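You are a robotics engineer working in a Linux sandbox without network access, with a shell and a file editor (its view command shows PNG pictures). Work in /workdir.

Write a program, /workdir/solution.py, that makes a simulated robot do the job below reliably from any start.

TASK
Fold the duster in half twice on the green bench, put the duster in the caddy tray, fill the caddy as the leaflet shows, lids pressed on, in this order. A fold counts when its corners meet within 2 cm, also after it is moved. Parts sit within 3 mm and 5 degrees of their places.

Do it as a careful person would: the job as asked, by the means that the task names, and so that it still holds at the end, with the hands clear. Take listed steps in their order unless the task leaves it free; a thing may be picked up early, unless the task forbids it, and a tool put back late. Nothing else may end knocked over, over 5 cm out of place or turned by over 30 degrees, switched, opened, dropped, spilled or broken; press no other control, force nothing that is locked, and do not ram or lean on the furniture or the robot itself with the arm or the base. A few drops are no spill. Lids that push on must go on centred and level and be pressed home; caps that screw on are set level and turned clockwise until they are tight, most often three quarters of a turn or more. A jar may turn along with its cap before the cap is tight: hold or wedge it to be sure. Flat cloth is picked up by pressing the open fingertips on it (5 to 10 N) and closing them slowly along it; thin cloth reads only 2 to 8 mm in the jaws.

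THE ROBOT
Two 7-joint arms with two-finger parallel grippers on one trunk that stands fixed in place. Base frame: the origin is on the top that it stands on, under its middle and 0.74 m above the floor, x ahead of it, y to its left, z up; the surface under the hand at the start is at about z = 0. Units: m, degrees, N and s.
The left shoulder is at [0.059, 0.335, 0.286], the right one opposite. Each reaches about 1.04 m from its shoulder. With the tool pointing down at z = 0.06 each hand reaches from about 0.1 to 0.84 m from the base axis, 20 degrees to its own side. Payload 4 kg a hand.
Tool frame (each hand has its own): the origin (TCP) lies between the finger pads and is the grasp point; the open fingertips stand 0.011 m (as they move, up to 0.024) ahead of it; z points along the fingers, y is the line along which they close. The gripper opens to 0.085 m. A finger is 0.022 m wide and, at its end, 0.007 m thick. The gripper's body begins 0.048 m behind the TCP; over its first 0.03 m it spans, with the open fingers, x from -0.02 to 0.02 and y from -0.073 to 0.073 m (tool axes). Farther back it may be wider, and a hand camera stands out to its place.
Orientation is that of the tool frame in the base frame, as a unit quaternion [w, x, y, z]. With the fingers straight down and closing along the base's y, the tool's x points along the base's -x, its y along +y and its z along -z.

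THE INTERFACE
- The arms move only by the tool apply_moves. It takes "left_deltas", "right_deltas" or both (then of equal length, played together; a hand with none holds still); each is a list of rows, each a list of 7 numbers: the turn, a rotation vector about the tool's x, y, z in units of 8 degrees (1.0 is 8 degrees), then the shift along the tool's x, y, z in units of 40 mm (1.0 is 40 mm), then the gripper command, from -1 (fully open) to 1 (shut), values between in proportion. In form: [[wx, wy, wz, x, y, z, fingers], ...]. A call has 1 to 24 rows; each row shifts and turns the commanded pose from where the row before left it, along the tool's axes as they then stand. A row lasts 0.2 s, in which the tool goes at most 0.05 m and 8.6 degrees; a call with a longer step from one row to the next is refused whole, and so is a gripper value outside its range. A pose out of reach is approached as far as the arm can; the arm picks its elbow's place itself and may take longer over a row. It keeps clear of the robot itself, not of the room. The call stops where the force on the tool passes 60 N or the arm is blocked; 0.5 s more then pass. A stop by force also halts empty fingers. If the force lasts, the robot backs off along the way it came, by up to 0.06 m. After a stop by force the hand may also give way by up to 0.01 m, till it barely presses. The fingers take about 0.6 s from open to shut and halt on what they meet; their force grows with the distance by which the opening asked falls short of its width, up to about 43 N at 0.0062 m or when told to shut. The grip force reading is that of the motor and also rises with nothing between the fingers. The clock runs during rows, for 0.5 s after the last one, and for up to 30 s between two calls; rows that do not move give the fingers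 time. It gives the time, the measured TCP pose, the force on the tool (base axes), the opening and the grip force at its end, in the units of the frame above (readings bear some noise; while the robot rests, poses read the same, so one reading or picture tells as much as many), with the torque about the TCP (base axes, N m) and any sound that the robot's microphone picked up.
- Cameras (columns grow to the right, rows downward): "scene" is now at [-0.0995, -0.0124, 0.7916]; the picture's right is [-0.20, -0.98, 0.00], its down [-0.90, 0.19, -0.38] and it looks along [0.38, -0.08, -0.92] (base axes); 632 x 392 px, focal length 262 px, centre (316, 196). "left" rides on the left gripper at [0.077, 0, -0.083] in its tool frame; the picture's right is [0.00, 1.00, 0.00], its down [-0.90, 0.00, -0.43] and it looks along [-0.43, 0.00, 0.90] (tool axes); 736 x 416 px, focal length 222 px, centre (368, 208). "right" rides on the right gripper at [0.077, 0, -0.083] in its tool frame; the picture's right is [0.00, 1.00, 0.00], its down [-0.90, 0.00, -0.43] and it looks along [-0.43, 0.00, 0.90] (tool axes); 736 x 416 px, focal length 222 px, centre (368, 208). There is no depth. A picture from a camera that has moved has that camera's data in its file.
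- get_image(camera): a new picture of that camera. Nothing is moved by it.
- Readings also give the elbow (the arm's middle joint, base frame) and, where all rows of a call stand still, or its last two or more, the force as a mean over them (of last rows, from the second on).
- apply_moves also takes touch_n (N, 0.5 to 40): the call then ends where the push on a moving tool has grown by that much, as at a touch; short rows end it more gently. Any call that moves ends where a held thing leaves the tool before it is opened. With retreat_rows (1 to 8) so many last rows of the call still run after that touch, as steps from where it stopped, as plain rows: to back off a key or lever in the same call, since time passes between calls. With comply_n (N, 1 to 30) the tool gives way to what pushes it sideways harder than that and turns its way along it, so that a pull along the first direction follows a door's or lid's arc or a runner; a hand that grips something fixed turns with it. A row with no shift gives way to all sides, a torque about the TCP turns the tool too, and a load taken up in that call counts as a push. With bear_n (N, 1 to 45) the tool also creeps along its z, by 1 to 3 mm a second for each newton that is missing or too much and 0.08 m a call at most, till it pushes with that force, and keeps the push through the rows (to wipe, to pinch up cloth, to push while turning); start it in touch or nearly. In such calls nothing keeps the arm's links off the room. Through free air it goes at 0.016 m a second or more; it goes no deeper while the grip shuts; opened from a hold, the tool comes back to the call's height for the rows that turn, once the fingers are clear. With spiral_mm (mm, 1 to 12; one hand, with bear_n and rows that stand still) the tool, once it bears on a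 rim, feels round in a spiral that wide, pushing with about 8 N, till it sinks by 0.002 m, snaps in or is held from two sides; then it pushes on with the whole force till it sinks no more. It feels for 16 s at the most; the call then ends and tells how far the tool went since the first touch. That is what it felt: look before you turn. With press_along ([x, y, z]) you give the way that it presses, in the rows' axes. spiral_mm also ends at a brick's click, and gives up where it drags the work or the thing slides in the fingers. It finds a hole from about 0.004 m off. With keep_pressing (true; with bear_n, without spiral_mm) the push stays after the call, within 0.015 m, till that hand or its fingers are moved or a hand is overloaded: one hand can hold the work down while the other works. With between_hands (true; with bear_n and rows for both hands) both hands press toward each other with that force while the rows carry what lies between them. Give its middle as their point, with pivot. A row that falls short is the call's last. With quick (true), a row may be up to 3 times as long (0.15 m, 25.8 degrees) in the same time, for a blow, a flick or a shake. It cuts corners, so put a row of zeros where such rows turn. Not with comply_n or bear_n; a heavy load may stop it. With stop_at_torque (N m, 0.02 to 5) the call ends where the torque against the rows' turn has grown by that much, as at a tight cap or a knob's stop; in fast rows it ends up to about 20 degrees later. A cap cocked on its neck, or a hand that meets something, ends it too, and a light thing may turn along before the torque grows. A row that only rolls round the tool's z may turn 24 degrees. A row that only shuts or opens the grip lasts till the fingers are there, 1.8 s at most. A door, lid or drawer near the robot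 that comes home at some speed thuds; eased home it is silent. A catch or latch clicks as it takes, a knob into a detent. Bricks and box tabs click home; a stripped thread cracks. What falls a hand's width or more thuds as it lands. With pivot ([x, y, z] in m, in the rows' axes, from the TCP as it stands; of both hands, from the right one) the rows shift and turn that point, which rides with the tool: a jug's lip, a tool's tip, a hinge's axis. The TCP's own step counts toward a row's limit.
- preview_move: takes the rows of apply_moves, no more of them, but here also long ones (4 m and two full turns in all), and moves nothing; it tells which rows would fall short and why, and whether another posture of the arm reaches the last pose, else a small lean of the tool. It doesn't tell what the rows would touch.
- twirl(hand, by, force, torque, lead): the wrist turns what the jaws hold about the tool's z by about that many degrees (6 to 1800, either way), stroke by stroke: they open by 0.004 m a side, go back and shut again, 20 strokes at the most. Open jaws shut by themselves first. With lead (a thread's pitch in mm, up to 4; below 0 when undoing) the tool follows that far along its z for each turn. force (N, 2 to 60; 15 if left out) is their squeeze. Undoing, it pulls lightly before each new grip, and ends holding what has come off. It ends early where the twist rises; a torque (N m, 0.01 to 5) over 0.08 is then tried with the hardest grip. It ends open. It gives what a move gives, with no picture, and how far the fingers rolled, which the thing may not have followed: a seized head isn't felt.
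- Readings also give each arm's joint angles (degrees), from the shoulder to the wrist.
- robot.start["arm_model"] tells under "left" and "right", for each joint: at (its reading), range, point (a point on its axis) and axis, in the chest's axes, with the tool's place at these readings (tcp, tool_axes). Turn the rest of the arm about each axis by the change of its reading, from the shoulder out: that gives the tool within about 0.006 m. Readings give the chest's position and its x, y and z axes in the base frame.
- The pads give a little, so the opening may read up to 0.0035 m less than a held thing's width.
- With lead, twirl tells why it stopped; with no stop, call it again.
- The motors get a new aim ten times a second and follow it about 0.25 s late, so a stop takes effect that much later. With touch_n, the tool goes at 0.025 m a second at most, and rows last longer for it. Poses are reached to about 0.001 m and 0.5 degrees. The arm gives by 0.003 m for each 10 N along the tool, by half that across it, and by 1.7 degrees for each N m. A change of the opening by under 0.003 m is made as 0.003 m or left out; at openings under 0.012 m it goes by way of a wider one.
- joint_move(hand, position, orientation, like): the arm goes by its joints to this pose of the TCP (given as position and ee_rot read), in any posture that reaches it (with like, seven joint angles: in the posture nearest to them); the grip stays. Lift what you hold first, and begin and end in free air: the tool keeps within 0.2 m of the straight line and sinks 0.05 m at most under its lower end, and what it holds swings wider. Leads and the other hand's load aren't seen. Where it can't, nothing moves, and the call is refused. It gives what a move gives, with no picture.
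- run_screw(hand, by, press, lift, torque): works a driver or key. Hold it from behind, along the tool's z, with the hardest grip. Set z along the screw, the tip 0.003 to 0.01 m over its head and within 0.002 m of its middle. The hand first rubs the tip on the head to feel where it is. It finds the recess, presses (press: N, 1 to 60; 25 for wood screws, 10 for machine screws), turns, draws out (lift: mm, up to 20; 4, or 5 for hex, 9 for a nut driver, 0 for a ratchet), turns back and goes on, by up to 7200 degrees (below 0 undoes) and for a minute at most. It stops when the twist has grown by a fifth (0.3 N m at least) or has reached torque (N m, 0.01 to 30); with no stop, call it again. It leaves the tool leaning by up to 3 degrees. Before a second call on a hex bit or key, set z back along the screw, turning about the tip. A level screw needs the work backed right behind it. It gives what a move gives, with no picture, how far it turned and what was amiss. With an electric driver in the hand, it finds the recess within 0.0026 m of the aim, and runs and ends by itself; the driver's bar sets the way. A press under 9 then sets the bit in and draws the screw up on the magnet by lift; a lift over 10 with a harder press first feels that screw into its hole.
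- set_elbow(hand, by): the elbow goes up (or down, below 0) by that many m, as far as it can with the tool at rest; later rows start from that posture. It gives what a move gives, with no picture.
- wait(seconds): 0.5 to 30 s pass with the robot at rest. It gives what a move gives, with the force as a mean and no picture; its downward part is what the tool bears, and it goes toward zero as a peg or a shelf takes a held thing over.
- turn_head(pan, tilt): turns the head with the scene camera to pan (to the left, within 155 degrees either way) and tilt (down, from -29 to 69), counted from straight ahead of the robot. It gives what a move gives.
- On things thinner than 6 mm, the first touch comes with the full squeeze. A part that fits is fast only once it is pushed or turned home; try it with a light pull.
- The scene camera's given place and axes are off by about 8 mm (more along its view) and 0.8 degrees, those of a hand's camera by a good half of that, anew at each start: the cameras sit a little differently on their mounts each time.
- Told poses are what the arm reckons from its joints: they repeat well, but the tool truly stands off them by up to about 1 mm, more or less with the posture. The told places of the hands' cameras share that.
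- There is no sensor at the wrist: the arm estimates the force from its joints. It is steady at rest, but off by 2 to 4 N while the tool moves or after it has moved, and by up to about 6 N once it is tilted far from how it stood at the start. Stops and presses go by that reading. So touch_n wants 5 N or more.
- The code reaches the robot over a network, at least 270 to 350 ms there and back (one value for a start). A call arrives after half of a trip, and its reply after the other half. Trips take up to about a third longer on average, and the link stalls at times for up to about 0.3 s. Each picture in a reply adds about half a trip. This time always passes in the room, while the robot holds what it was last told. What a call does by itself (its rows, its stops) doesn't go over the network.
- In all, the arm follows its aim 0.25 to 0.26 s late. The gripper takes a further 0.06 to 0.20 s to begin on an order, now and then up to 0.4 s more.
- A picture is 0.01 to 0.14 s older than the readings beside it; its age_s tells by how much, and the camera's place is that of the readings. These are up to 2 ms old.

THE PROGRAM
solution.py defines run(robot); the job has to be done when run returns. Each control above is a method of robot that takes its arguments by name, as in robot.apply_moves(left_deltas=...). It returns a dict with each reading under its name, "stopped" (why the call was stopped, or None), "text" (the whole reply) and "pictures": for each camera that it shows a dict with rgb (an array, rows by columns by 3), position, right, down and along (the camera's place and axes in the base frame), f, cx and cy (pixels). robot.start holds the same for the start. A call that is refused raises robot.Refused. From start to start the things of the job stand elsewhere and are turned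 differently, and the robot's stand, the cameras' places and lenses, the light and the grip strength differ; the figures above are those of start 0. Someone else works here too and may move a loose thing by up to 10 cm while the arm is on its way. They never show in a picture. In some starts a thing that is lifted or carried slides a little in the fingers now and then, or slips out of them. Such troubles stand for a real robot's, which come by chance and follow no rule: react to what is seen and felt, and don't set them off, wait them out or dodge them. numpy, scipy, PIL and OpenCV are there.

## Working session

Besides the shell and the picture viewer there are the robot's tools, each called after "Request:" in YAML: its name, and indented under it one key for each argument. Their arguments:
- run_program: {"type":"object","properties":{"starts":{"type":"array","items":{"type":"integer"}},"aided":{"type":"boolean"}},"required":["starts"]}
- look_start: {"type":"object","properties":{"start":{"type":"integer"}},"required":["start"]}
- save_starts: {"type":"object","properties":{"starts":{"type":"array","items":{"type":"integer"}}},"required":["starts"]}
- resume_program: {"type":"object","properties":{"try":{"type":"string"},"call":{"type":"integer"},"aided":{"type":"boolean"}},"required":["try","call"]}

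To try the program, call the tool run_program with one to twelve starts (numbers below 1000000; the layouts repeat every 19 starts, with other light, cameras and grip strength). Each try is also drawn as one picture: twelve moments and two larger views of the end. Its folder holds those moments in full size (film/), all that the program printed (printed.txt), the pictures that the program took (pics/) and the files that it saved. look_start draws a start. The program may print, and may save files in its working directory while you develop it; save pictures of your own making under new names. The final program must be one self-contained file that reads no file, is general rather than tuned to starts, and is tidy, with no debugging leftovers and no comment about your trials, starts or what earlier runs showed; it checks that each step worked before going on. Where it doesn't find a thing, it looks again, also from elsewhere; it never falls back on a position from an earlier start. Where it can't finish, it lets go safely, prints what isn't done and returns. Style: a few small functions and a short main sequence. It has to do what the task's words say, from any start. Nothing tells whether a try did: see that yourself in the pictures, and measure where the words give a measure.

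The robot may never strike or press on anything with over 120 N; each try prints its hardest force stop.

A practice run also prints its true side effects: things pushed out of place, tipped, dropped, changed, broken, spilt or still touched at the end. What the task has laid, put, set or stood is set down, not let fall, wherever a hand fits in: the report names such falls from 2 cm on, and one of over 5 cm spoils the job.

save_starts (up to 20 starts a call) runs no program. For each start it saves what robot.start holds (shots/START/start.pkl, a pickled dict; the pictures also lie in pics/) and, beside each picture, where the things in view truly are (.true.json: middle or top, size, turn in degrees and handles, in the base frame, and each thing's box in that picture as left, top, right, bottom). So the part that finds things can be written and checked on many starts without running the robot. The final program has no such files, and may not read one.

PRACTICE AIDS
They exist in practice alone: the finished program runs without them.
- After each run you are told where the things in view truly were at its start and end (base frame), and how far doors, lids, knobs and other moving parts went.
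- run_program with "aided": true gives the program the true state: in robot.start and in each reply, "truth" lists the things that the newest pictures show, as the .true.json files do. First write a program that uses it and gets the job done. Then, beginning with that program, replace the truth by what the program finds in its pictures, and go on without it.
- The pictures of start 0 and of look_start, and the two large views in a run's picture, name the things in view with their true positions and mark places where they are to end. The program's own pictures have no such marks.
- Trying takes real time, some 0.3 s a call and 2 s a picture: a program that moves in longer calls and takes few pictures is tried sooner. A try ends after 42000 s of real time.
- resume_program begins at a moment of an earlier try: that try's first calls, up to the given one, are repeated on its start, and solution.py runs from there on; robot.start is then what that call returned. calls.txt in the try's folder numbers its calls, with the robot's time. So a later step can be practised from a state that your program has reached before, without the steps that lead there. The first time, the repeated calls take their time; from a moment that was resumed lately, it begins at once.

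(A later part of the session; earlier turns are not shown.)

```bash
cd /workdir && cat src/10_geom.py src/20_arm.py src/30_rig.py
```

```text
import itertools
from contextlib import suppress
from dataclasses import dataclass, field, replace
from functools import cached_property

import cv2
import numpy as np
from numpy.linalg import inv
from scipy import ndimage, optimize
from scipy.spatial.transform import Rotation, Slerp

X, Y, Z = np.eye(3)
HANDS = ("left", "right")


class Trouble(Exception):
    """A step did not work out."""


class Slipped(Trouble):
    """What the fingers held has left them."""


class NoRoom(Trouble):
    """A step cannot be made in this way; nothing has been touched."""


# ---------------------------------------------------------------- geometry

def norm(v):
    return np.linalg.norm(v, axis=-1)


def unit(v):
    v = np.asarray(v, float)
    return v / np.maximum(norm(v), 1e-12)[..., None]


def turn(axis, degrees):
    return Rotation.from_rotvec(unit(axis) * np.radians(degrees)).as_matrix()


def pose(position, rotation=np.eye(3)):
    frame = np.eye(4)
    frame[:3, :3], frame[:3, 3] = rotation, position
    return frame


def shifted(frame, by):
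    moved = frame.copy()
    moved[..., :3, 3] += by
    return moved


def raised(frame, height):
    return shifted(frame, Z * max(height - frame[2, 3], 0))


def spun(degrees, axis=Z):
    return pose((0, 0, 0), turn(axis, degrees))


def about(point, motion):
    return pose(point) @ motion @ pose(-point)


def apply(frame, points):
    return np.asarray(points) @ np.swapaxes(frame[..., :3, :3], -1, -2) + (
        frame[..., None, :3, 3] if frame.ndim > 2 else frame[:3, 3])


def turned_by(frame):
    return np.degrees(np.arccos(np.clip((np.trace(frame[..., :3, :3], axis1=-2, axis2=-1) - 1) / 2, -1, 1)))


def angle_between(a, b):
    return np.degrees(np.arccos(np.clip(np.sum(unit(a) * unit(b), -1), -1, 1)))


def heading(degrees):
    return turn(Z, degrees) @ X


def bearing(v):
    return np.degrees(np.arctan2(v[1], v[0]))


def level(point, height=0.0):
    return np.array([point[0], point[1], height])


def downward(yaw=0.0, lean=0.0, roll=0.0):
    """Tool axes with the fingers down. The camera looks towards `yaw`; `lean` tips the fingers that way too."""
    return Rotation.from_euler("ZXY", [yaw, roll, -lean], degrees=True).as_matrix() * [-1, 1, -1]


def spaced(frames, speed, spin, ease=True):
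    """Cut a path of poses per hand into rows of 0.2 s that all hands play together."""
    legs = [np.maximum(norm(np.diff(f[:, :3, 3], axis=0)) / speed, np.degrees(Rotation.from_matrix(
        np.swapaxes(f[:-1, :3, :3], 1, 2) @ f[1:, :3, :3]).magnitude()) / spin) for f in frames]
    times = np.r_[0, np.cumsum(np.max(legs, axis=0) + 1e-5)]
    count = int(np.ceil(times[-1] / 0.2 * (4 / 3 if ease else 1)))
    middle = np.arange(count) + 0.5
    pace = np.minimum(1, np.minimum(middle, count - middle) * 4 / count) if ease else np.ones(count)
    when = np.minimum(np.r_[0, np.cumsum(pace)] / pace.sum() * times[-1], times[-1])
    paths = []
    for f in frames:
        path = np.tile(np.eye(4), (count + 1, 1, 1))
        path[:, :3, :3] = Slerp(times, Rotation.from_matrix(f[:, :3, :3]))(when).as_matrix()
        path[:, :3, 3] = np.transpose([np.interp(when, times, f[:, k, 3]) for k in range(3)])
        paths.append(path)
    return paths


def rough_rows(*paths):
    """Paths cut finely enough to plan with."""
    return spaced([np.array([p[0], *p]) for p in paths], 0.15, 50, ease=False)


# ---------------------------------------------------------------- the arms and the room

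FULL_OPEN = 0.085


def fingertip(opening):
    """How far the fingertips stand ahead of the TCP."""
    return float(np.interp(opening, [0, 0.02, 0.04, 0.06, 0.075, 0.085], [0.0245, 0.0242, 0.0227, 0.0195, 0.0153, 0.011]))


def hand_balls(opening):
    """The gripper and its camera as balls (x, y, z, radius) in the tool frame."""
    half, tip = opening / 2, fingertip(opening)
    finger = [(x, half + 0.004 + 0.12 * back, tip - 0.004 - back, 0.004 + 0.12 * back)
              for back in (0, 0.008, 0.017, 0.027) for x in (-0.007 + 0.12 * back, 0.007 - 0.12 * back)]
    finger += [(0, half + 0.014, tip - 0.045, 0.015), (0, 0.034 + half / 2, tip - 0.07, 0.017),
               (0, 0.05, -0.078, 0.02), (0.05, 0.028, -0.16, 0.032), (0.085, 0.01, -0.09, 0.027)]
    finger = np.array(finger)
    return np.vstack([finger, finger * [1, -1, 1, 1], [(0, 0, -0.085, 0.039), (0, 0, -0.125, 0.042)]])


class Arm:
    """Kinematics of one arm; every method takes whole batches of joint angles."""

    def __init__(self, model, chest):
        self.zero = np.radians(model["at"])
        self.low, self.high = np.radians(model["range"]).T
        self.points, self.axes = np.add(model["point"], chest), unit(model["axis"])
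        self.tool = pose(np.add(model["tcp"], chest), Rotation.from_matrix(np.transpose(model["tool_axes"])).as_matrix())
        self.twists = np.zeros((7, 4, 4))
        self.twists[:, :3, :3] = np.cross(np.eye(3), self.axes[:, None])
        self.twists[:, :3, 3] = np.cross(self.points, self.axes)

    def forward(self, q):
        angle = (q - self.zero)[..., None, None]
        links = np.eye(4) + np.sin(angle) * self.twists + (1 - np.cos(angle)) * (self.twists @ self.twists)
        for i in range(1, 7):
            links[:, i] = links[:, i - 1] @ links[:, i]
        points = (links[..., :3, :3] @ self.points[..., None])[..., 0] + links[..., :3, 3]
        return links[:, 6] @ self.tool, points, (links[..., :3, :3] @ self.axes[..., None])[..., 0]

    def solve(self, goal, q, rounds):
        """Move the joints as little as possible towards the goal, as the arm itself does."""
        for _ in range(rounds):
            tool, points, axes = self.forward(q)
            twist = Rotation.from_matrix(goal[:3, :3] @ np.swapaxes(tool[:, :3, :3], 1, 2)).as_rotvec()
            error = np.c_[goal[:3, 3] - tool[:, :3, 3], 0.3 * twist]
            if norm(error).max() < 3e-4:
                break
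            effect = np.concatenate([np.cross(axes, tool[:, None, :3, 3] - points), 0.3 * axes], axis=2)
            step = (effect @ np.linalg.solve(np.swapaxes(effect, 1, 2) @ effect + 1e-4 * np.eye(6), error[..., None]))[..., 0]
            q = np.clip(q + step / np.maximum(1, np.abs(step).max(1, keepdims=True) / 0.4), self.low, self.high)
        return q, norm(error) < 1e-3

    def postures(self, goal):
        """A spread of elbow-up postures that reach the goal."""
        seeds = np.random.default_rng(0).uniform([-90, 10, -60, 60, -120, -20, -170], [90, 60, 60, 120, 120, 90, 170], (60, 7))
        q, reached = self.solve(goal, np.radians(seeds), 30)
        return q[reached & (self.forward(q)[1][:, 3, 2] > 0.33)]

    def slack(self, q):
        """Degrees left to the nearest joint stop or to the stretched elbow."""
        left = np.degrees(np.minimum(q - self.low, self.high - q))
        return (left - [8, 5, 8, 3, 8, 5, 8]).min(axis=-1).clip(max=np.degrees(q[..., 3]) - 18)

    def elbow_up(self, tools):
        """Shoulder, elbow and wrist for tool poses, with the elbow as high as it goes."""
        shoulder, wrist = self.points[1], apply(tools, [(0, 0, -0.31)])[:, 0]
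        upper, fore = norm(self.points[[3, 5]] - self.points[[1, 3]])
        span, along = norm(wrist - shoulder)[:, None], unit(wrist - shoulder)
        ahead = (upper ** 2 - fore ** 2 + span ** 2) / (2 * span)
        aside = unit(Z - along[:, 2:] * along) * np.sqrt(np.maximum(upper ** 2 - ahead ** 2, 0))
        return np.stack([shoulder + 0 * wrist, shoulder + ahead * along + aside, wrist], axis=1)


def arm_balls(joints, tool, hand):
    """The links from shoulder over elbow to wrist, and the hand, as balls: centres per posture, and radii."""
    ends = np.concatenate([joints, apply(tool, [(0, 0, -0.142)])], axis=1)
    share = np.linspace(0, 1, 7)[:, None]
    links = [ends[:, k, None] * (1 - share) + ends[:, k + 1, None] * share for k in range(3)]
    radii = np.r_[np.linspace(0.06, 0.072, 7), np.linspace(0.06, 0.046, 7), np.linspace(0.05, 0.045, 7), hand[:, 3]]
    return np.concatenate(links + [apply(tool, hand[:, :3])], axis=1), radii


def box_distance(points, low, high):
    outside = np.maximum(np.subtract(low, points), points - np.asarray(high))
    return norm(np.maximum(outside, 0)) + np.minimum(outside.max(axis=-1), 0)


@dataclass
class Room:
    """The furniture, which stands in a fixed way round the board, and the caddy on that board."""
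    board: np.ndarray
    caddy: np.ndarray
    leaflet: tuple = (-0.33, 0.28)    # from where to where along the bench the leaflet may stand

    def distance(self, points):
        p, c = points - self.board[:3, 3], (points - self.caddy[:3, 3]) @ self.caddy[:3, :3]
        boxes = [(p, (0.028, -0.6, 0.66), (0.4, 0.49, 2)),                                                       # wall shelves
                 (p, (0.12, 0.42, 0.60), (0.4, 0.47, 2)), (p, (0.12, -0.44, 0.60), (0.4, -0.39, 2)),             # their brackets
                 (p, (0.14, 0.77, -1), (0.4, 1.3, 0.27)), (p, (-0.2, 0.66, -1), (0.07, 0.75, 0.02)),             # the next table's things
                 (p, (-0.21, -0.283, -1), (0.11, 0.187, 0.012)), (c, (-0.098, -0.18, -1), (0.098, 0.0, 0.028)),  # board, deck
                 (c, (-0.098, -0.022, -1), (0.098, -0.016, 0.04)), (c, (-0.098, 0.174, -1), (0.098, 0.18, 0.04)),    # tray walls
                 (c, (-0.098, -0.022, -1), (-0.092, 0.18, 0.04)), (c, (0.092, -0.022, -1), (0.098, 0.18, 0.04)),
                 (p, (-1, -1, 0.3), (0.4, -0.56, 2)),                                                            # room for the elbow
                 (points, (-0.2, -0.045, -1), (0.05, 0.045, 1))]                                                 # the head's post
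        leaflet = np.maximum(box_distance(p, (0.127, self.leaflet[0], -1), (0.4, self.leaflet[1], 0.27)),
                             (p - [0.127, 0, 0]) @ unit([-0.265, 0, 0.145]))
        return np.min([box_distance(*box) for box in boxes] + [leaflet, 0.37 - p[..., 0], p[..., 1] + 0.578, p[..., 2]], axis=0)


def ball_gap(centres, radii, others, other_radii):
    """Smallest gap between two sets of balls, per posture."""
    square = (centres ** 2).sum(-1)[..., None] + (others ** 2).sum(-1)[..., None, :] - 2 * centres @ np.swapaxes(others, -1, -2)
    return (np.sqrt(np.maximum(square, 0)) - radii[:, None] - other_radii).min(axis=(-1, -2))


class Rig:
    """The robot with what it knows of its surroundings: it plans, moves and looks."""

    def __init__(self, robot):
        self.robot, self.state = robot, robot.start
        self.arms = {h: Arm(robot.start["arm_model"][h], robot.start["chest position"]) for h in HANDS}
        self.opening = dict.fromkeys(HANDS, FULL_OPEN)      # the opening last asked for
        self.mount = {}                                     # corrections before and after a camera's told place
        self.white = {}                                     # each camera's white balance
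        self.room, self.parts, self.heard = None, [], []

    def tool(self, hand):
        w, x, y, z = self.state[hand + "_ee_rot"]
        return pose(self.state[hand + "_position"], Rotation.from_quat([x, y, z, w]).as_matrix())

    def joints(self, hand):
        return np.radians(self.state[hand + "_joint angles"])

    def width(self, hand):
        return self.state[hand + "_grip_width"]

    def force(self, hand):
        return np.array(self.state[hand + "_wrist_force"])

    # planning

    def body(self, hand, q):
        tool, points, _ = self.arms[hand].forward(q)
        return arm_balls(points[:, [1, 3, 5]], tool, hand_balls(self.opening[hand]))

    def gaps(self, centres, radii, ignore=()):
        """Smallest gap from sets of balls to the room and the loose things."""
        distances = [self.room.distance(centres)]
        for part in self.parts:
            if part.frame is not None and part not in ignore:
                distances.append(part.shape.solids[0].distance(apply(inv(part.frame), centres)))
        return (np.min(distances, axis=0) - radii).min(axis=-1)

    def own_gaps(self, centres, radii):
        """Smallest gap from an arm to both shoulder columns and to itself."""
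        columns = np.array([self.arms[h].points[1] - Z * z for h in HANDS for z in np.arange(0, 0.29, 0.04)])
        return np.minimum(ball_gap(centres[:, 11:], radii[11:], columns, np.full(len(columns), 0.056)),
                          ball_gap(centres[:, 21:], radii[21:], centres[:, :7], np.full(7, 0.055)))

    def clearance(self, hand, q, ignore=()):
        """Smallest gap to the room, the loose things and the robot itself, per posture. Parts or hands may be ignored."""
        centres, radii = self.body(hand, q)
        gaps, other = [self.gaps(centres, radii, ignore), self.own_gaps(centres, radii)], HANDS[hand == "left"]
        if other not in ignore:
            gaps.append(ball_gap(centres, radii + 0.01, *self.body(other, self.joints(other)[None])))
        return np.min(gaps, axis=0)

    def stances(self, holds, square):
        """Poses for a series of holds, each of which gives per hand the place of the shut fingertips, yaw, lean and roll.

        As far as reach and room demand, a hand leans and rolls further, by the same all through; a square hand only leans.
        Also gives the worst shortfall, in metres."""
        hands, shut = list(holds[0]), hand_balls(0.02)[hand_balls(0.02)[:, 2] < -0.015]

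        def poses(extra):
            return [np.array([pose(tip, downward(yaw, lean + more[0], roll + more[1])) @ pose(-Z * fingertip(0))
                              for tip, yaw, lean, roll in (hold[hand] for hold in holds)])
                    for hand, more in zip(hands, extra.reshape(-1, 2) * [1, not square])]

        def shortfalls(extra):
            bodies, short = [], []
            for hand, tools in zip(hands, poses(extra)):
                joints = self.arms[hand].elbow_up(tools)
                centres, radii = arm_balls(joints, tools, shut)
                span = norm(joints[:, 2] - joints[:, 0])
                short += [span - 0.68, 0.31 - span, 0.012 - (self.room.distance(centres) - radii).min(axis=1)]
                bodies += [centres, radii]
            return np.maximum(short + ([0.03 - ball_gap(*bodies)] if len(hands) > 1 else []), 0).ravel()

        extra = optimize.least_squares(lambda x: np.r_[x, 5000 * shortfalls(x)], np.zeros(2 * len(hands)), max_nfev=40).x
        return [dict(zip(hands, frames)) for frames in zip(*poses(extra))], shortfalls(extra).max()

    def follow(self, hand, q, rows, gap, ignore=()):
        """Trace rows from each posture; gives the postures on the way and the joint slack (below 0: no good)."""
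        arm, trace, fine = self.arms[hand], [q], np.ones(len(q), bool)
        for frame in rows[1:]:
            q = q.copy()
            if fine.any():
                q[fine], fine[fine] = arm.solve(frame, q[fine], 6)
            fine &= np.abs(q - trace[-1]).max(axis=1) < 0.45
            trace.append(q)
        trace, ramp = np.stack(trace, axis=1), 0.003 * (np.arange(len(rows)) - 2)
        slack = np.where(fine, arm.slack(trace[:, 1:]).min(axis=1), -1)
        for i in np.flatnonzero(slack > 0):
            gaps = self.clearance(hand, trace[i], ignore)
            if (gaps < np.minimum(gap, np.minimum(gaps[0] + ramp, max(gaps[-1], 0.007) + ramp[::-1]))).any():
                slack[i] = -1
        return trace, slack

    def traces(self, hand, rows, ignore=()):
        """The ways in which the arm can play these rows, best first, and their merits."""
        arm, q = self.arms[hand], self.arms[hand].postures(rows[0])
        q = q[(arm.slack(q) > 0) & (self.clearance(hand, q, ignore) > 0.002)] if len(q) else q
        if len(q) == 0:
            return q[:, None], []
        trace, slack = self.follow(hand, q, rows, -0.002, ignore)
        elbows = arm.forward(trace.reshape(-1, 7))[1][:, 3].reshape(len(q), -1, 3)
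        merit = (np.minimum(slack, 20) + 40 * elbows[:, 0, 2] + 400 * self.room.distance(elbows).min(axis=1).clip(max=0.125)
                 - 3 * np.abs(q - self.joints(hand)).max(axis=1))
        order = [i for i in np.argsort(-merit) if slack[i] > 0]
        return trace[order], merit[order]

    def way(self, hand, frames, ignore=()):
        """A clear way to the first pose, in a posture from which straight moves lead through the others, or None.

        It has three parts: straight legs, postures to swing through, and straight legs again."""
        here, q, work = self.tool(hand), self.joints(hand)[None], rough_rows(frames)[0]
        for top in (0, 0.1, 0.135, 0.17, 0.22):
            legs = [raised(here, top), raised(frames[0], top), frames[0]]
            trace, slack = self.follow(hand, q, rough_rows([here, *legs])[0], 0.012)
            if slack[0] > 0 and self.follow(hand, trace[:, -1], work, -0.002, ignore)[1][0] > 2:
                return legs, [], []
        for start, end in ((0.15, 0.15), (0.15, 0), (0, 0.15), (0.25, 0.15)):
            trace, slack = self.follow(hand, q, rough_rows([here, raised(here, start)])[0], 0.012)
            goals = self.traces(hand, rough_rows([raised(frames[0], end), *frames])[0], ignore)[0][:, 0]
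            if (slack[0] > 0 or start == 0) and (swings := self.swing_route(hand, trace[0, -1], goals)):
                return [raised(here, start)], swings, [raised(frames[0], end), frames[0]]
        return None

    def paired_postures(self, paths):
        """Postures from which both arms can play their paths together without meeting."""
        options = [self.traces(h, rows, ignore=HANDS) for h, rows in zip(HANDS, rough_rows(*(paths[h] for h in HANDS)))]
        bodies = [[self.body(h, trace[::2]) for trace in traces[:20]] for h, (traces, _) in zip(HANDS, options)]
        best, chosen = -np.inf, None
        for (i, left), (j, right) in itertools.product(*map(enumerate, bodies)):
            merit = options[0][1][i] + options[1][1][j]
            if merit + 30 > best and (gap := ball_gap(*left, *right).min()) > 0.012 and merit + min(500 * gap, 30) > best:
                best, chosen = merit + min(500 * gap, 30), {"left": options[0][0][i, 0], "right": options[1][0][j, 0]}
        return chosen

    def swing_route(self, hand, q, goals):
        """Postures, joined by clear joint moves, that lead from one to any of the goal postures."""
        if len(goals) == 0:
            return None
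        arm, rng = self.arms[hand], np.random.default_rng(1)
        gaps = [self.clearance(hand, p[None])[0] for p in (q, goals[0])]

        def clear(a, b, margin):
            path = np.linspace(a, b, 3 + int(np.abs(b - a).max() / 0.06))
            away = np.minimum(np.abs(path - q).max(axis=1), np.abs(path[:, None] - np.array(goals)).max(axis=2).min(axis=1))
            return (self.clearance(hand, path) > np.minimum(margin, min(gaps) - 0.004 + 0.1 * away)).all()

        for goal in goals[:8]:
            if clear(q, goal, 0.025):
                return [goal]
        for margin, attempt in itertools.product((0.025, 0.008), range(0, 400, 2)):
            goal = goals[attempt // 2 % min(4, len(goals))]
            middle = (q + goal) / 2 + np.radians([0, -15, 0, -10, 0, 0, 0])
            vias = [np.clip(middle + side * (goal - q) + rng.normal(0, 0.15 + attempt / 500, 7), arm.low + 0.2, arm.high - 0.2)
                    for side in ([0] if attempt < 100 else [-0.4, 0.4])]
            if all(clear(a, b, margin) for a, b in zip([q, *vias], [*vias, goal])):
                return [*vias, goal]
        return None

    # moving

    def command(self, hand):
        return 1 - 2 * self.opening[hand] / FULL_OPEN

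    def play(self, rows, **options):
        """Run rows, and make sure that nothing cut them short but a touch or a seat that they felt for."""
        for first in range(0, len(next(iter(rows.values()))), 24):
            self.state = self.robot.apply_moves(
                **{h + "_deltas": np.asarray(r, float)[first:first + 24].tolist() for h, r in rows.items()}, **options)
            self.heard.append(str(self.state.get("heard")))
            stop = self.state["stopped"] or next((f"{k}: {v}" for k, v in self.state.items() if "out of reach" in k), None)
            if stop and ("as much as was asked" in stop or "it sank" in stop):
                return True
            if stop:
                raise (Slipped if "left the tool" in stop else Trouble)(stop)
        return False

    def glide(self, paths, speed=0.15, spin=30, **options):
        """Move hands together along straight legs, starting and ending gently. Tells whether a touch ended it."""
        frames = spaced([np.array([self.tool(h), *p]) for h, p in paths.items()], speed, spin, ease="touch_n" not in options)
        rows = {}
        for hand, path in zip(paths, frames):
            steps = inv(path[:-1]) @ path[1:]
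            rows[hand] = np.c_[Rotation.from_matrix(steps[:, :3, :3]).as_rotvec(degrees=True) / 8, steps[:, :3, 3] / 0.04,
                               np.full(len(steps), self.command(hand))]
        return self.play(rows, **options)

    def jaws(self, openings, rows=1, **options):
        """Bring the fingers to these openings, spread over so many rows."""
        moves = {}
        for hand, opening in openings.items():
            before = 1 - 2 * min(self.width(hand), FULL_OPEN) / FULL_OPEN
            self.opening[hand] = opening
            moves[hand] = np.c_[np.zeros((rows, 6)), np.linspace(before, self.command(hand), rows + 1)[1:].clip(-1, 1)]
        self.play(moves, **options)

    def swing(self, hand, goal):
        """Go to a posture by the joints, in pieces short enough to stay near the straight line."""
        q = self.joints(hand)
        tools = self.arms[hand].forward(np.linspace(q, goal, 15))[0]
        line = np.linspace(tools[0, :3, 3], tools[-1, :3, 3], 15)
        if norm(tools[:, :3, 3] - line).max() > 0.14 or tools[:, 2, 3].min() < line[:, 2].min() - 0.035:
            self.swing(hand, (q + goal) / 2)
            return self.swing(hand, goal)
        x, y, z, w = Rotation.from_matrix(tools[-1, :3, :3]).as_quat().tolist()
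        try:
            self.state = self.robot.joint_move(hand=hand, position=tools[-1, :3, 3].tolist(), orientation=[w, x, y, z],
                                               like=np.degrees(goal).tolist())
        except self.robot.Refused as refusal:
            raise Trouble(f"joint move refused: {refusal}") from None
        if self.state["stopped"]:
            raise Trouble(self.state["stopped"])

    def go(self, hand, way):
        before, swings, after = way
        if len(before) and np.abs(np.array(before) - self.tool(hand)).max() > 0.002:
            self.glide({hand: before}, 0.2, 40)
        for q in swings:
            self.swing(hand, q)
        if len(after):
            self.glide({hand: after}, 0.2, 40)

    def travel(self, hand, *frames, ignore=()):
        """Go through free air to the first pose, ready to go on through the others."""
        if not (way := self.way(hand, frames, ignore)):
            raise NoRoom(f"the {hand} arm has no clear way to {frames[0][:3, 3].round(2)}")
        self.go(hand, way)

    def line_up(self, paths):
        """Bring one hand or both to the start of their paths."""
        if len(paths) == 1:
            return self.travel(*paths, *next(iter(paths.values())))
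        goals = self.paired_postures(paths)
        for hand in HANDS:
            if not goals or not (swings := self.swing_route(hand, self.joints(hand), [goals[hand]])):
                raise NoRoom("the arms cannot work together there")
            self.go(hand, ([], swings, paths[hand][:1]))

    def settle(self, hand, frame, within=0.0005):
        """Take out what is left of the error after a move."""
        for _ in range(3):
            error = inv(self.tool(hand)) @ frame
            if norm(error[:3, 3]) < within and Rotation.from_matrix(error[:3, :3]).magnitude() < 12 * within:
                return
            self.glide({hand: [frame]}, 0.05, 15)
```

```bash
cd /workdir && cat src/40_see.py src/45_shape.py src/50_caddy.py
```

```text
# ---------------------------------------------------------------- pictures

# Shades as seen against the grey board: log brightness, log red/green, log green/blue, then the spread of each.
SHADES = [("green", (-0.60, -0.16, 0.14), (0.35, 0.05, 0.045)),
          ("grey", (0.05, 0.00, 0.00), (0.28, 0.02, 0.02)),
          ("cream", (-0.08, 0.035, 0.08), (0.30, 0.02, 0.03)),
          ("wood", (-0.18, 0.21, 0.39), (0.28, 0.04, 0.07)), ("shadow", (-0.85, 0.26, 0.45), (0.30, 0.04, 0.07)),
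          ("amber", (-0.62, 0.31, 0.90), (0.28, 0.04, 0.20)), ("amber", (-0.55, 0.27, 0.60), (0.28, 0.04, 0.10)),
          ("yellow", (-0.15, 0.20, 1.00), (0.35, 0.05, 0.25)),
          ("blue", (-0.66, -0.38, -0.30), (0.30, 0.13, 0.08)),
          ("red", (-0.80, 0.82, 0.12), (0.30, 0.16, 0.08)),
          ("brown", (-0.90, 0.34, 0.25), (0.32, 0.07, 0.07)), ("brown", (-0.45, 0.24, 0.10), (0.22, 0.06, 0.05)),
          ("brown", (-0.02, 0.11, 0.02), (0.20, 0.035, 0.025)),
          ("black", (-1.25, 0.03, 0.02), (0.35, 0.035, 0.045)), ("black", (-1.90, 0.13, 0.13), (0.45, 0.06, 0.07)),
          ("black", (-0.55, 0.015, -0.025), (0.25, 0.02, 0.02))]
METAL, WOOD, GOLD = "grey or cream", "wood or shadow", "yellow or amber or wood or shadow or cream"
COLOURS = [*dict.fromkeys(name for name, _, _ in SHADES), METAL, WOOD, GOLD, "amber or cream", "blue or cream", "cream or cream"]


@dataclass
class Picture:
    """One camera picture, white-balanced, with the camera's place."""
    rgb: np.ndarray
    camera: np.ndarray
    focal: float
    centre: np.ndarray
    free: np.ndarray    # pixels that the robot's own hands do not cover

    def project(self, points):
        local = (np.asarray(points) - self.camera[:3, 3]) @ self.camera[:3, :3]
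        return local[..., :2] / np.maximum(local[..., 2:], 1e-3) * self.focal + self.centre

    def rays(self, pixels):
        flat = (np.asarray(pixels) - self.centre) / self.focal
        return unit(np.concatenate([flat, np.ones_like(flat[..., :1])], axis=-1) @ self.camera[:3, :3].T)

    def on_level(self, pixels, height):
        rays = self.rays(pixels)
        return self.camera[:3, 3] + rays * (height - self.camera[2, 3]) / np.minimum(rays[..., 2:], -1e-3)

    def cells(self, pixels):
        """Row and column indices; what falls outside lands on the border, which is never free."""
        return tuple((pixels[..., 1 - k] + 0.5).clip(0, self.free.shape[k] - 1).astype(int) for k in (0, 1))

    @cached_property
    def tones(self):
        logs = np.log(cv2.GaussianBlur(self.rgb, (0, 0), 0.7) + 0.04)
        return logs @ np.float32([[1 / 3, 1, 0], [1 / 3, -1, 1], [1 / 3, 0, -1]])

    @cached_property
    def chances(self):
        """How likely each pixel is to have each of the colours."""
        likely = np.array([(1 + np.square(self.tones - np.float32(mean)) @ np.float32(spread) ** -2 / 8) ** -6
                           for _, mean, spread in SHADES])
        belongs = np.float32([[name in colour for name, _, _ in SHADES] for colour in COLOURS])
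        return np.tensordot(belongs, likely / (likely.sum(axis=0) + 1e-4), 1)

    def chance(self, *colours):
        return sum(self.chances[COLOURS.index(colour)] for colour in colours)


def sample(image, pixels):
    """Image values at pixel places of any shape; 0 outside the image."""
    pixels = np.asarray(pixels, np.float32)
    flat = pixels.reshape(-1, 2)
    padded = np.r_[flat, np.zeros((512 - len(flat) % 512, 2), np.float32)].reshape(-1, 512, 2)
    values = cv2.remap(image.astype(np.float32, copy=False), padded, None, cv2.INTER_LINEAR)
    return values.reshape(-1, *image.shape[2:])[:len(flat)].reshape(*pixels.shape[:-1], *image.shape[2:])


def blobs(mask, smallest=1):
    """Connected parts of a mask, largest first."""
    count, labels, stats, _ = cv2.connectedComponentsWithStats(mask.astype(np.uint8))
    areas = stats[:, cv2.CC_STAT_AREA]
    return [labels == i for i in sorted(range(1, count), key=lambda i: -areas[i]) if areas[i] >= smallest]


def grown(mask, by):
    disc = cv2.getStructuringElement(cv2.MORPH_ELLIPSE, (2 * abs(by) + 1,) * 2)
    return (cv2.dilate if by > 0 else cv2.erode)(mask.astype(np.uint8), disc) > 0


def white_of(rgb):
    """What the grey board would look like, judged by the green bench."""
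    smooth = cv2.blur(rgb, (5, 5)).reshape(-1, 3) + 1
    green = smooth[(smooth[:, 1] / np.sqrt(smooth[:, 0] * smooth[:, 2]) > 1.12) & (smooth[:, 1] > 0.97 * smooth[:, 0])]
    if len(green) < 3000:
        raise Trouble("the green bench is not in view")
    return np.float32(np.median(green / green[:, 1:2], axis=0) * np.percentile(green[:, 1], 65) / (0.53, 0.63, 0.545))


def hand_hulls(opening):
    """Corner points of the convex pieces of a gripper, in its tool frame."""
    half, tip = opening / 2, fingertip(opening)
    pad = [(x, y, z) for x in (-0.012, 0.012) for y, z in
           ((half - 0.001, tip + 0.001), (half + 0.009, tip + 0.001), (half - 0.001, tip - 0.04), (half + 0.016, tip - 0.04))]
    link = [(x, y, z) for x in (-0.02, 0.02) for y, z in
            ((half + 0.001, tip - 0.04), (half + 0.03, tip - 0.044), (half / 2 + 0.052, -0.07), (0.005, -0.07))]
    palm = list(itertools.product((-0.02, 0.038), (-0.036, 0.036), (-0.085, -0.058)))
    return [np.array(piece) * [1, side, 1] for piece in (pad, link, palm) for side in (1, -1)]


def picture_of(rig, camera, shot):
    rgb = shot["rgb"].astype(np.float32)
    if camera not in rig.white:
        rig.white[camera] = white_of(rgb)
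    axes = Rotation.from_matrix(np.transpose([shot["right"], shot["down"], shot["along"]])).as_matrix()
    before, after = rig.mount.get(camera, (np.eye(4), np.eye(4)))
    picture = Picture(rgb / rig.white[camera], before @ pose(shot["position"], axes) @ after, shot["f"],
                      np.array([shot["cx"], shot["cy"]]) - 0.5, np.pad(np.ones(np.subtract(rgb.shape[:2], 4), np.uint8), 2))
    for hand in HANDS:
        for piece in hand_hulls(rig.width(hand)):
            corners = apply(rig.tool(hand), piece)
            if hand == camera or ((corners - picture.camera[:3, 3]) @ axes[:, 2]).min() > 0.01:
                cv2.fillConvexPoly(picture.free, cv2.convexHull(picture.project(corners).clip(-9000, 9000).astype(np.int32)), 0)
    return picture


def look(rig, camera):
    return picture_of(rig, camera, rig.robot.get_image(camera=camera)["pictures"][camera])


# ---------------------------------------------------------------- shapes, and fitting them to pictures

class Solid:
    """A profile (radius, height in mm, colour up to the next ring) swept round a rectangular core."""

    def __init__(self, profile, core=(0, 0), at=(0, 0, 0)):
        self.radii, self.heights = np.array([ring[:2] for ring in profile]).T / 1000
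        self.colours = np.array([COLOURS.index(ring[2]) for ring in profile[:-1]])
        self.borders = np.diff([COLOURS.index(ring[2].split()[0]) for ring in profile[:-1]]) != 0
        self.core, self.at = np.array(core) / 1000, np.array(at) / 1000
        base, outward = [], []
        for quarter, signs in enumerate(((1, 1), (-1, 1), (-1, -1), (1, -1))):
            corner, arc = np.r_[self.core * signs, 0], np.arange(5, 90, 10) if self.radii.max() > 0.001 else (1, 89)
            side = np.r_[self.core * (-signs[1], signs[0]), 0] - corner
            shares = np.linspace(0.03, 0.97, int(np.ceil(np.sqrt(norm(side)) * 45)))
            base += [corner] * len(arc) + [corner + share * side for share in shares]
            outward += [heading(90 * quarter + a) for a in [*arc, *[90] * len(shares)]]
        self.outward, self.round = np.array(outward), np.cross(Z, outward)
        self.rings = (self.at + np.array(base) * (self.radii > 0)[:, None, None]
                      + self.radii[:, None, None] * self.outward + self.heights[:, None, None] * Z)
        self.slopes = np.diff(self.rings, axis=0)
        self.normals = unit(np.cross(self.round, self.slopes))

    def distance(self, points):
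        p = points - self.at
        q = np.abs(p[..., :2]) - self.core
        side = norm(np.maximum(q, 0)) + np.minimum(q.max(axis=-1), 0) - np.interp(p[..., 2], self.heights[1:-1], self.radii[1:-1])
        end = np.maximum(self.heights[0] - p[..., 2], p[..., 2] - self.heights[-1])
        return np.hypot(np.maximum(side, 0), np.maximum(end, 0)) + np.minimum(np.maximum(side, end), 0)

    def edges(self, eye):
        """Outline and colour borders seen from the eye: points, directions, the way inward and the colour there."""
        facing = ((eye - self.rings[:-1]) * self.normals).sum(axis=-1)
        below, above = facing[:-1] > 0, facing[1:] > 0
        ring, k = np.nonzero((below != above) | below & above & self.borders[:, None])
        band = ring + above[ring, k]
        found = [(self.rings[ring + 1, k], self.round[k],
                  unit(self.slopes[band, k]) * np.where(above[ring, k], 1, -1)[:, None], self.colours[band])]
        after = np.roll(facing, -1, axis=1)
        for band, k in zip(*np.nonzero(facing * after < 0)):
            slope, share = self.slopes[band, k], facing[band, k] / (facing[band, k] - after[band, k])
            count = int(norm(slope) / 0.0025)
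            start = self.rings[band, k] * (1 - share) + self.rings[band, (k + 1) % facing.shape[1]] * share
            found.append((start + ((np.arange(count) + 0.5) / max(count, 1))[:, None] * slope, np.tile(unit(slope), (count, 1)),
                          np.tile(-self.normals[band, k], (count, 1)), np.full(count, self.colours[band])))
        return [np.concatenate(column) for column in zip(*found)]

    def skin(self, count, rng):
        """Points spread evenly over the surface, with their normals and colours."""
        band, k = np.indices(self.slopes.shape[:2]).reshape(2, -1).repeat(16, axis=1)
        share = rng.random((len(band), 1))
        points = self.rings[band, k] + share * self.slopes[band, k]
        after = np.roll(self.rings, -1, axis=1)[band, k] + share * np.roll(self.slopes, -1, axis=1)[band, k]
        area = np.cumsum(norm(np.cross(after - points, self.slopes[band, k])))
        chosen = np.searchsorted(area, (np.arange(count) + 0.5) / count * area[-1])
        return points[chosen], self.normals[band, k][chosen], self.colours[band[chosen]]


class Shape:
    """One or several solids that move as one."""

    def __init__(self, *solids, count=160):
        self.solids, rng = solids, np.random.default_rng(0)
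        points, normals, colours = (np.concatenate(c) for c in zip(*(solid.skin(count, rng) for solid in solids)))
        bare = ~self.holds(points + 0.002 * normals)
        self.points, self.normals, self.colours = points[bare], normals[bare], colours[bare]
        self.hull = np.concatenate([solid.rings[:, ::2].reshape(-1, 3) for solid in solids])

    def holds(self, points):
        return np.any([solid.distance(points) < -0.0004 for solid in self.solids], axis=0)

    def edges(self, eye):
        points, *rest = (np.concatenate(column) for column in zip(*(solid.edges(eye) for solid in self.solids)))
        hidden = self.holds(points + np.geomspace(0.0015, 0.06, 12)[:, None, None] * unit(eye - points)).any(axis=0)
        return [column[~hidden] for column in (points, *rest)]


def likeness(shape, frames, pictures):
    """From -1 to 1 for each pose: how well the colours of the shape agree with the pictures."""
    points, agreed, seen = apply(frames, shape.points), 0, 0
    worth = np.where(shape.colours == COLOURS.index(METAL), 1, 2)    # metal looks like the board, so it proves nothing
    for picture in pictures:
        cells = picture.cells(picture.project(points))
        eyes = np.einsum("nji,nj->ni", frames[:, :3, :3], picture.camera[:3, 3] - frames[:, :3, 3])
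        weights = np.maximum(unit(eyes) @ shape.normals.T, 0) * picture.free[cells]
        agreed += (weights * (worth * picture.chances[(shape.colours, *cells)] - 1)).sum(axis=1)
        seen += weights.sum(axis=1)
    return agreed / (seen + 0.05 * len(shape.points))


def edge_matches(shape, frame, picture, reach):
    """Search across each edge of the shape: its points, the normals and pixels found, and how clear each is."""
    points, along, inward, colours = shape.edges(apply(inv(frame), picture.camera[:3, 3]))
    pixels, ahead, inside = (picture.project(apply(frame, points + 0.001 * v)) for v in (0, along, inward))
    tangents = unit(ahead - pixels)
    normals = tangents[:, ::-1] * [1, -1]
    normals *= np.where(((inside - pixels) * normals).sum(axis=1) > 0, -1, 1)[:, None]
    offsets = np.arange(-reach - 1.5, reach + 1.6, 0.5)
    spots = pixels[:, None] + offsets[:, None] * normals[:, None]
    shades = np.mean([sample(picture.rgb, spots + side * tangents[:, None]) for side in (-1, 0, 1)], axis=0)
    steps = norm(shades[:, 3:] - shades[:, :-3])
    own = picture.chances[(colours[:, None], *picture.cells(spots))]
    clear = steps[:, 1:-1] / (norm(shades[:, 4:-1] + shades[:, 1:-4]) / 2 + 0.3)
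    peaks = (steps[:, 1:-1] >= steps[:, :-2]) & (steps[:, 1:-1] > steps[:, 2:])
    middle = offsets[2:-3] + 0.25
    merit = peaks * np.sqrt(clear) * (0.6 + 0.5 * (own[:, :-5] - own[:, 5:])) * np.exp(-0.5 * (middle / reach) ** 2)
    rows, best = np.arange(len(points)), merit.argmax(axis=1)
    before, top, after = (steps[rows, best + k] for k in range(3))
    found = middle[best] + 0.25 * ((after - before) / np.maximum(2 * top - before - after, 1e-6)).clip(-1, 1)
    weights = (clear[rows, best] / 0.12).clip(0, 1) ** 2 * (merit[rows, best] > 0)
    usable = picture.free[picture.cells(spots[:, [0, len(offsets) // 2, -1]])].all(axis=1)
    return [column[usable] for column in (points, normals, pixels + found[:, None] * normals, weights)]


def nudge(values):
    return pose(values[:3], Rotation.from_rotvec(values[3:6]).as_matrix())


def fit_edges(sightings, arrange, spreads, reaches):
    """Least squares over values with these spreads, for pairs of shape and picture; arrange(values) gives the poses.

    Gives the values and, per pair, how many edge points are borne out and how many were looked for."""
    values, spreads = np.zeros(len(spreads)), np.array(spreads)

    def misses(trial, matches):
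        return np.concatenate([((picture.project(apply(frame, points)) - found) * normals).sum(axis=1)
                               for (_, picture), frame, (points, normals, found, _) in zip(sightings, arrange(trial), matches)])

    for reach in reaches:
        matches = [edge_matches(shape, frame, picture, reach) for (shape, picture), frame in zip(sightings, arrange(values))]
        clarity, miss = np.concatenate([m[3] for m in matches]), misses(values, matches)
        effect = np.transpose([misses(values + 1e-3 * step, matches) - miss for step in np.diag(spreads)]) / 1e-3
        step = np.zeros(len(values))
        for _ in range(4):
            weights = clarity / (1 + ((miss + effect @ step) / (0.25 * reach)) ** 2) / (0.5 * reach) ** 2
            step = -np.linalg.solve(effect.T * weights @ effect + np.eye(len(step)), effect.T * weights @ miss + values / spreads)
        values = values + step * spreads
    borne = np.split(clarity * np.exp(-0.5 * ((miss + effect @ step) / 0.6) ** 2), np.cumsum([len(m[0]) for m in matches])[:-1])
    return values, np.array([(b.sum(), len(b)) for b in borne])


# ---------------------------------------------------------------- the caddy, and the cameras' true places

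def block(xs, ys, zs, colour):
    profile = [(0, zs[0], colour), (0.01, zs[0], colour), (0.01, zs[1], colour), (0, zs[1])]
    return Solid(profile, (np.ptp(xs) / 2, np.ptp(ys) / 2), (np.mean(xs), np.mean(ys), 0))


def pocket(x, y, radius, core=(0, 0)):
    return Solid([(0, 27.9, "shadow"), (radius, 27.9, "shadow"), (radius, 28, "shadow"), (0, 28)], core, (x, y, 0))


BODY = block((-98, 98), (-22, 180), (12, 40), WOOD), block((-98, 98), (-180, -22), (12, 28), WOOD)
BOARD = block((-210, 110), (-283, 187), (0, 12), "grey")
POCKETS = [pocket(70, -55, 15.5), pocket(70, -103, 15.5), pocket(70, -151, 15.5), pocket(3, -64, 25.5),
           pocket(3, -142, 25.5), pocket(-66, -152, 15.5), pocket(-66, -78, 0.01, (14.5, 40.5))]
CADDY = Shape(*BODY, *POCKETS)
STATION = Shape(*BODY, BOARD, block((-270, 125), (-350, 250), (-1, 0), "green"), count=500)
CAMERA = (0.077, 0, -0.083)


def slide(values):
    return nudge(np.r_[values[:2], 0, 0, 0, values[2]])


def search_station(pictures, middle, reach, step):
    """Rough pose of the caddy on its board, within reach of a point."""
    steps = np.arange(-reach, reach + step, step)
    frames = np.array([pose(np.add(middle, (x, y, 0))) for x in steps for y in steps])
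    scores = likeness(STATION, frames, pictures)
    if scores.max() < 0.15:
        raise Trouble("the caddy is not in view")
    return frames[scores.argmax()]


def find_leaflet(room, pictures):
    """Narrow down where the leaflet stands: where its foot hides the green bench."""
    ys = np.arange(-0.4, 0.35, 0.005)
    points = apply(room.board, [[(0.17, y, z) for z in (0.02, 0.03, 0.04)] for y in ys])
    cells = [p.cells(p.project(points)) for p in pictures]
    green = sum(p.free[c] * (2 * p.chance("green")[c] - 1) for p, c in zip(pictures, cells)).mean(axis=1).clip(-1, 1)
    middle = min(ys[42:-42], key=lambda y: green[np.abs(ys - y) < 0.21].sum())
    if green[np.abs(ys - middle) < 0.21].mean() < -0.6:
        room.leaflet = middle - 0.225, middle + 0.225


def calibrate(rig, hand, pictures, tools, doubt):
    """Find how a hand's camera truly sits, from views of caddy and board taken with the hand turned different ways."""
    drift = pose(np.mean([apply(tool, CAMERA) - p.camera[:3, 3] for p, tool in zip(pictures, tools)], axis=0))
    shape, caddy = Shape(*BODY, *POCKETS, BOARD), rig.room.caddy
    values, borne = fit_edges(
        [(shape, p) for p in pictures],
        lambda v: [p.camera @ inv(drift @ p.camera @ nudge(v[3:])) @ caddy @ slide(v) for p in pictures],
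        [doubt, doubt, doubt, 0.005, 0.005, 0.01, 0.008, 0.008, 0.008], (16, 16, 12, 12, 9, 9, 6, 6, 4, 4, 3, 2, 2, 2))
    log('  calibrate', hand, (values * 1000).round(1), (borne[:, 0] / borne[:, 1]).round(2))
    if borne[:, 0].sum() < 0.6 * borne[:, 1].sum():
        raise Trouble(f"the caddy is not clearly seen by the {hand} hand")
    rig.mount[hand] = drift, nudge(values[3:])
    rig.room.board = rig.room.caddy = caddy @ slide(values)
    for picture in pictures:
        picture.camera = drift @ picture.camera @ nudge(values[3:])


def without(picture, parts):
    """The picture with what these parts cover left out."""
    free = picture.free.copy()
    for part in parts:
        if part.frame is not None:
            outline = picture.project(apply(part.frame, part.shape.hull * [1.06, 1.06, 1]))
            cv2.fillConvexPoly(free, cv2.convexHull(outline.clip(-9000, 9000).astype(np.int32)), 0)
    return replace(picture, free=free)


def track_caddy(rig, pictures, doubt=0.002, reaches=(7, 5, 3, 2, 2)):
    """Follow the caddy, which is loose. Tells whether it is still about where it was."""
    values, borne = fit_edges([(CADDY, without(p, rig.parts)) for p in pictures],
                              lambda v: [rig.room.caddy @ slide(v)] * len(pictures), (doubt, doubt, 5 * doubt), reaches)
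    log('  caddy', (values * 1000).round(1), borne.sum(axis=0).round().tolist())
    if there := borne[:, 0].sum() > 0.35 * borne[:, 1].sum():
        rig.room.caddy = rig.room.caddy @ slide(values)
    return there
```

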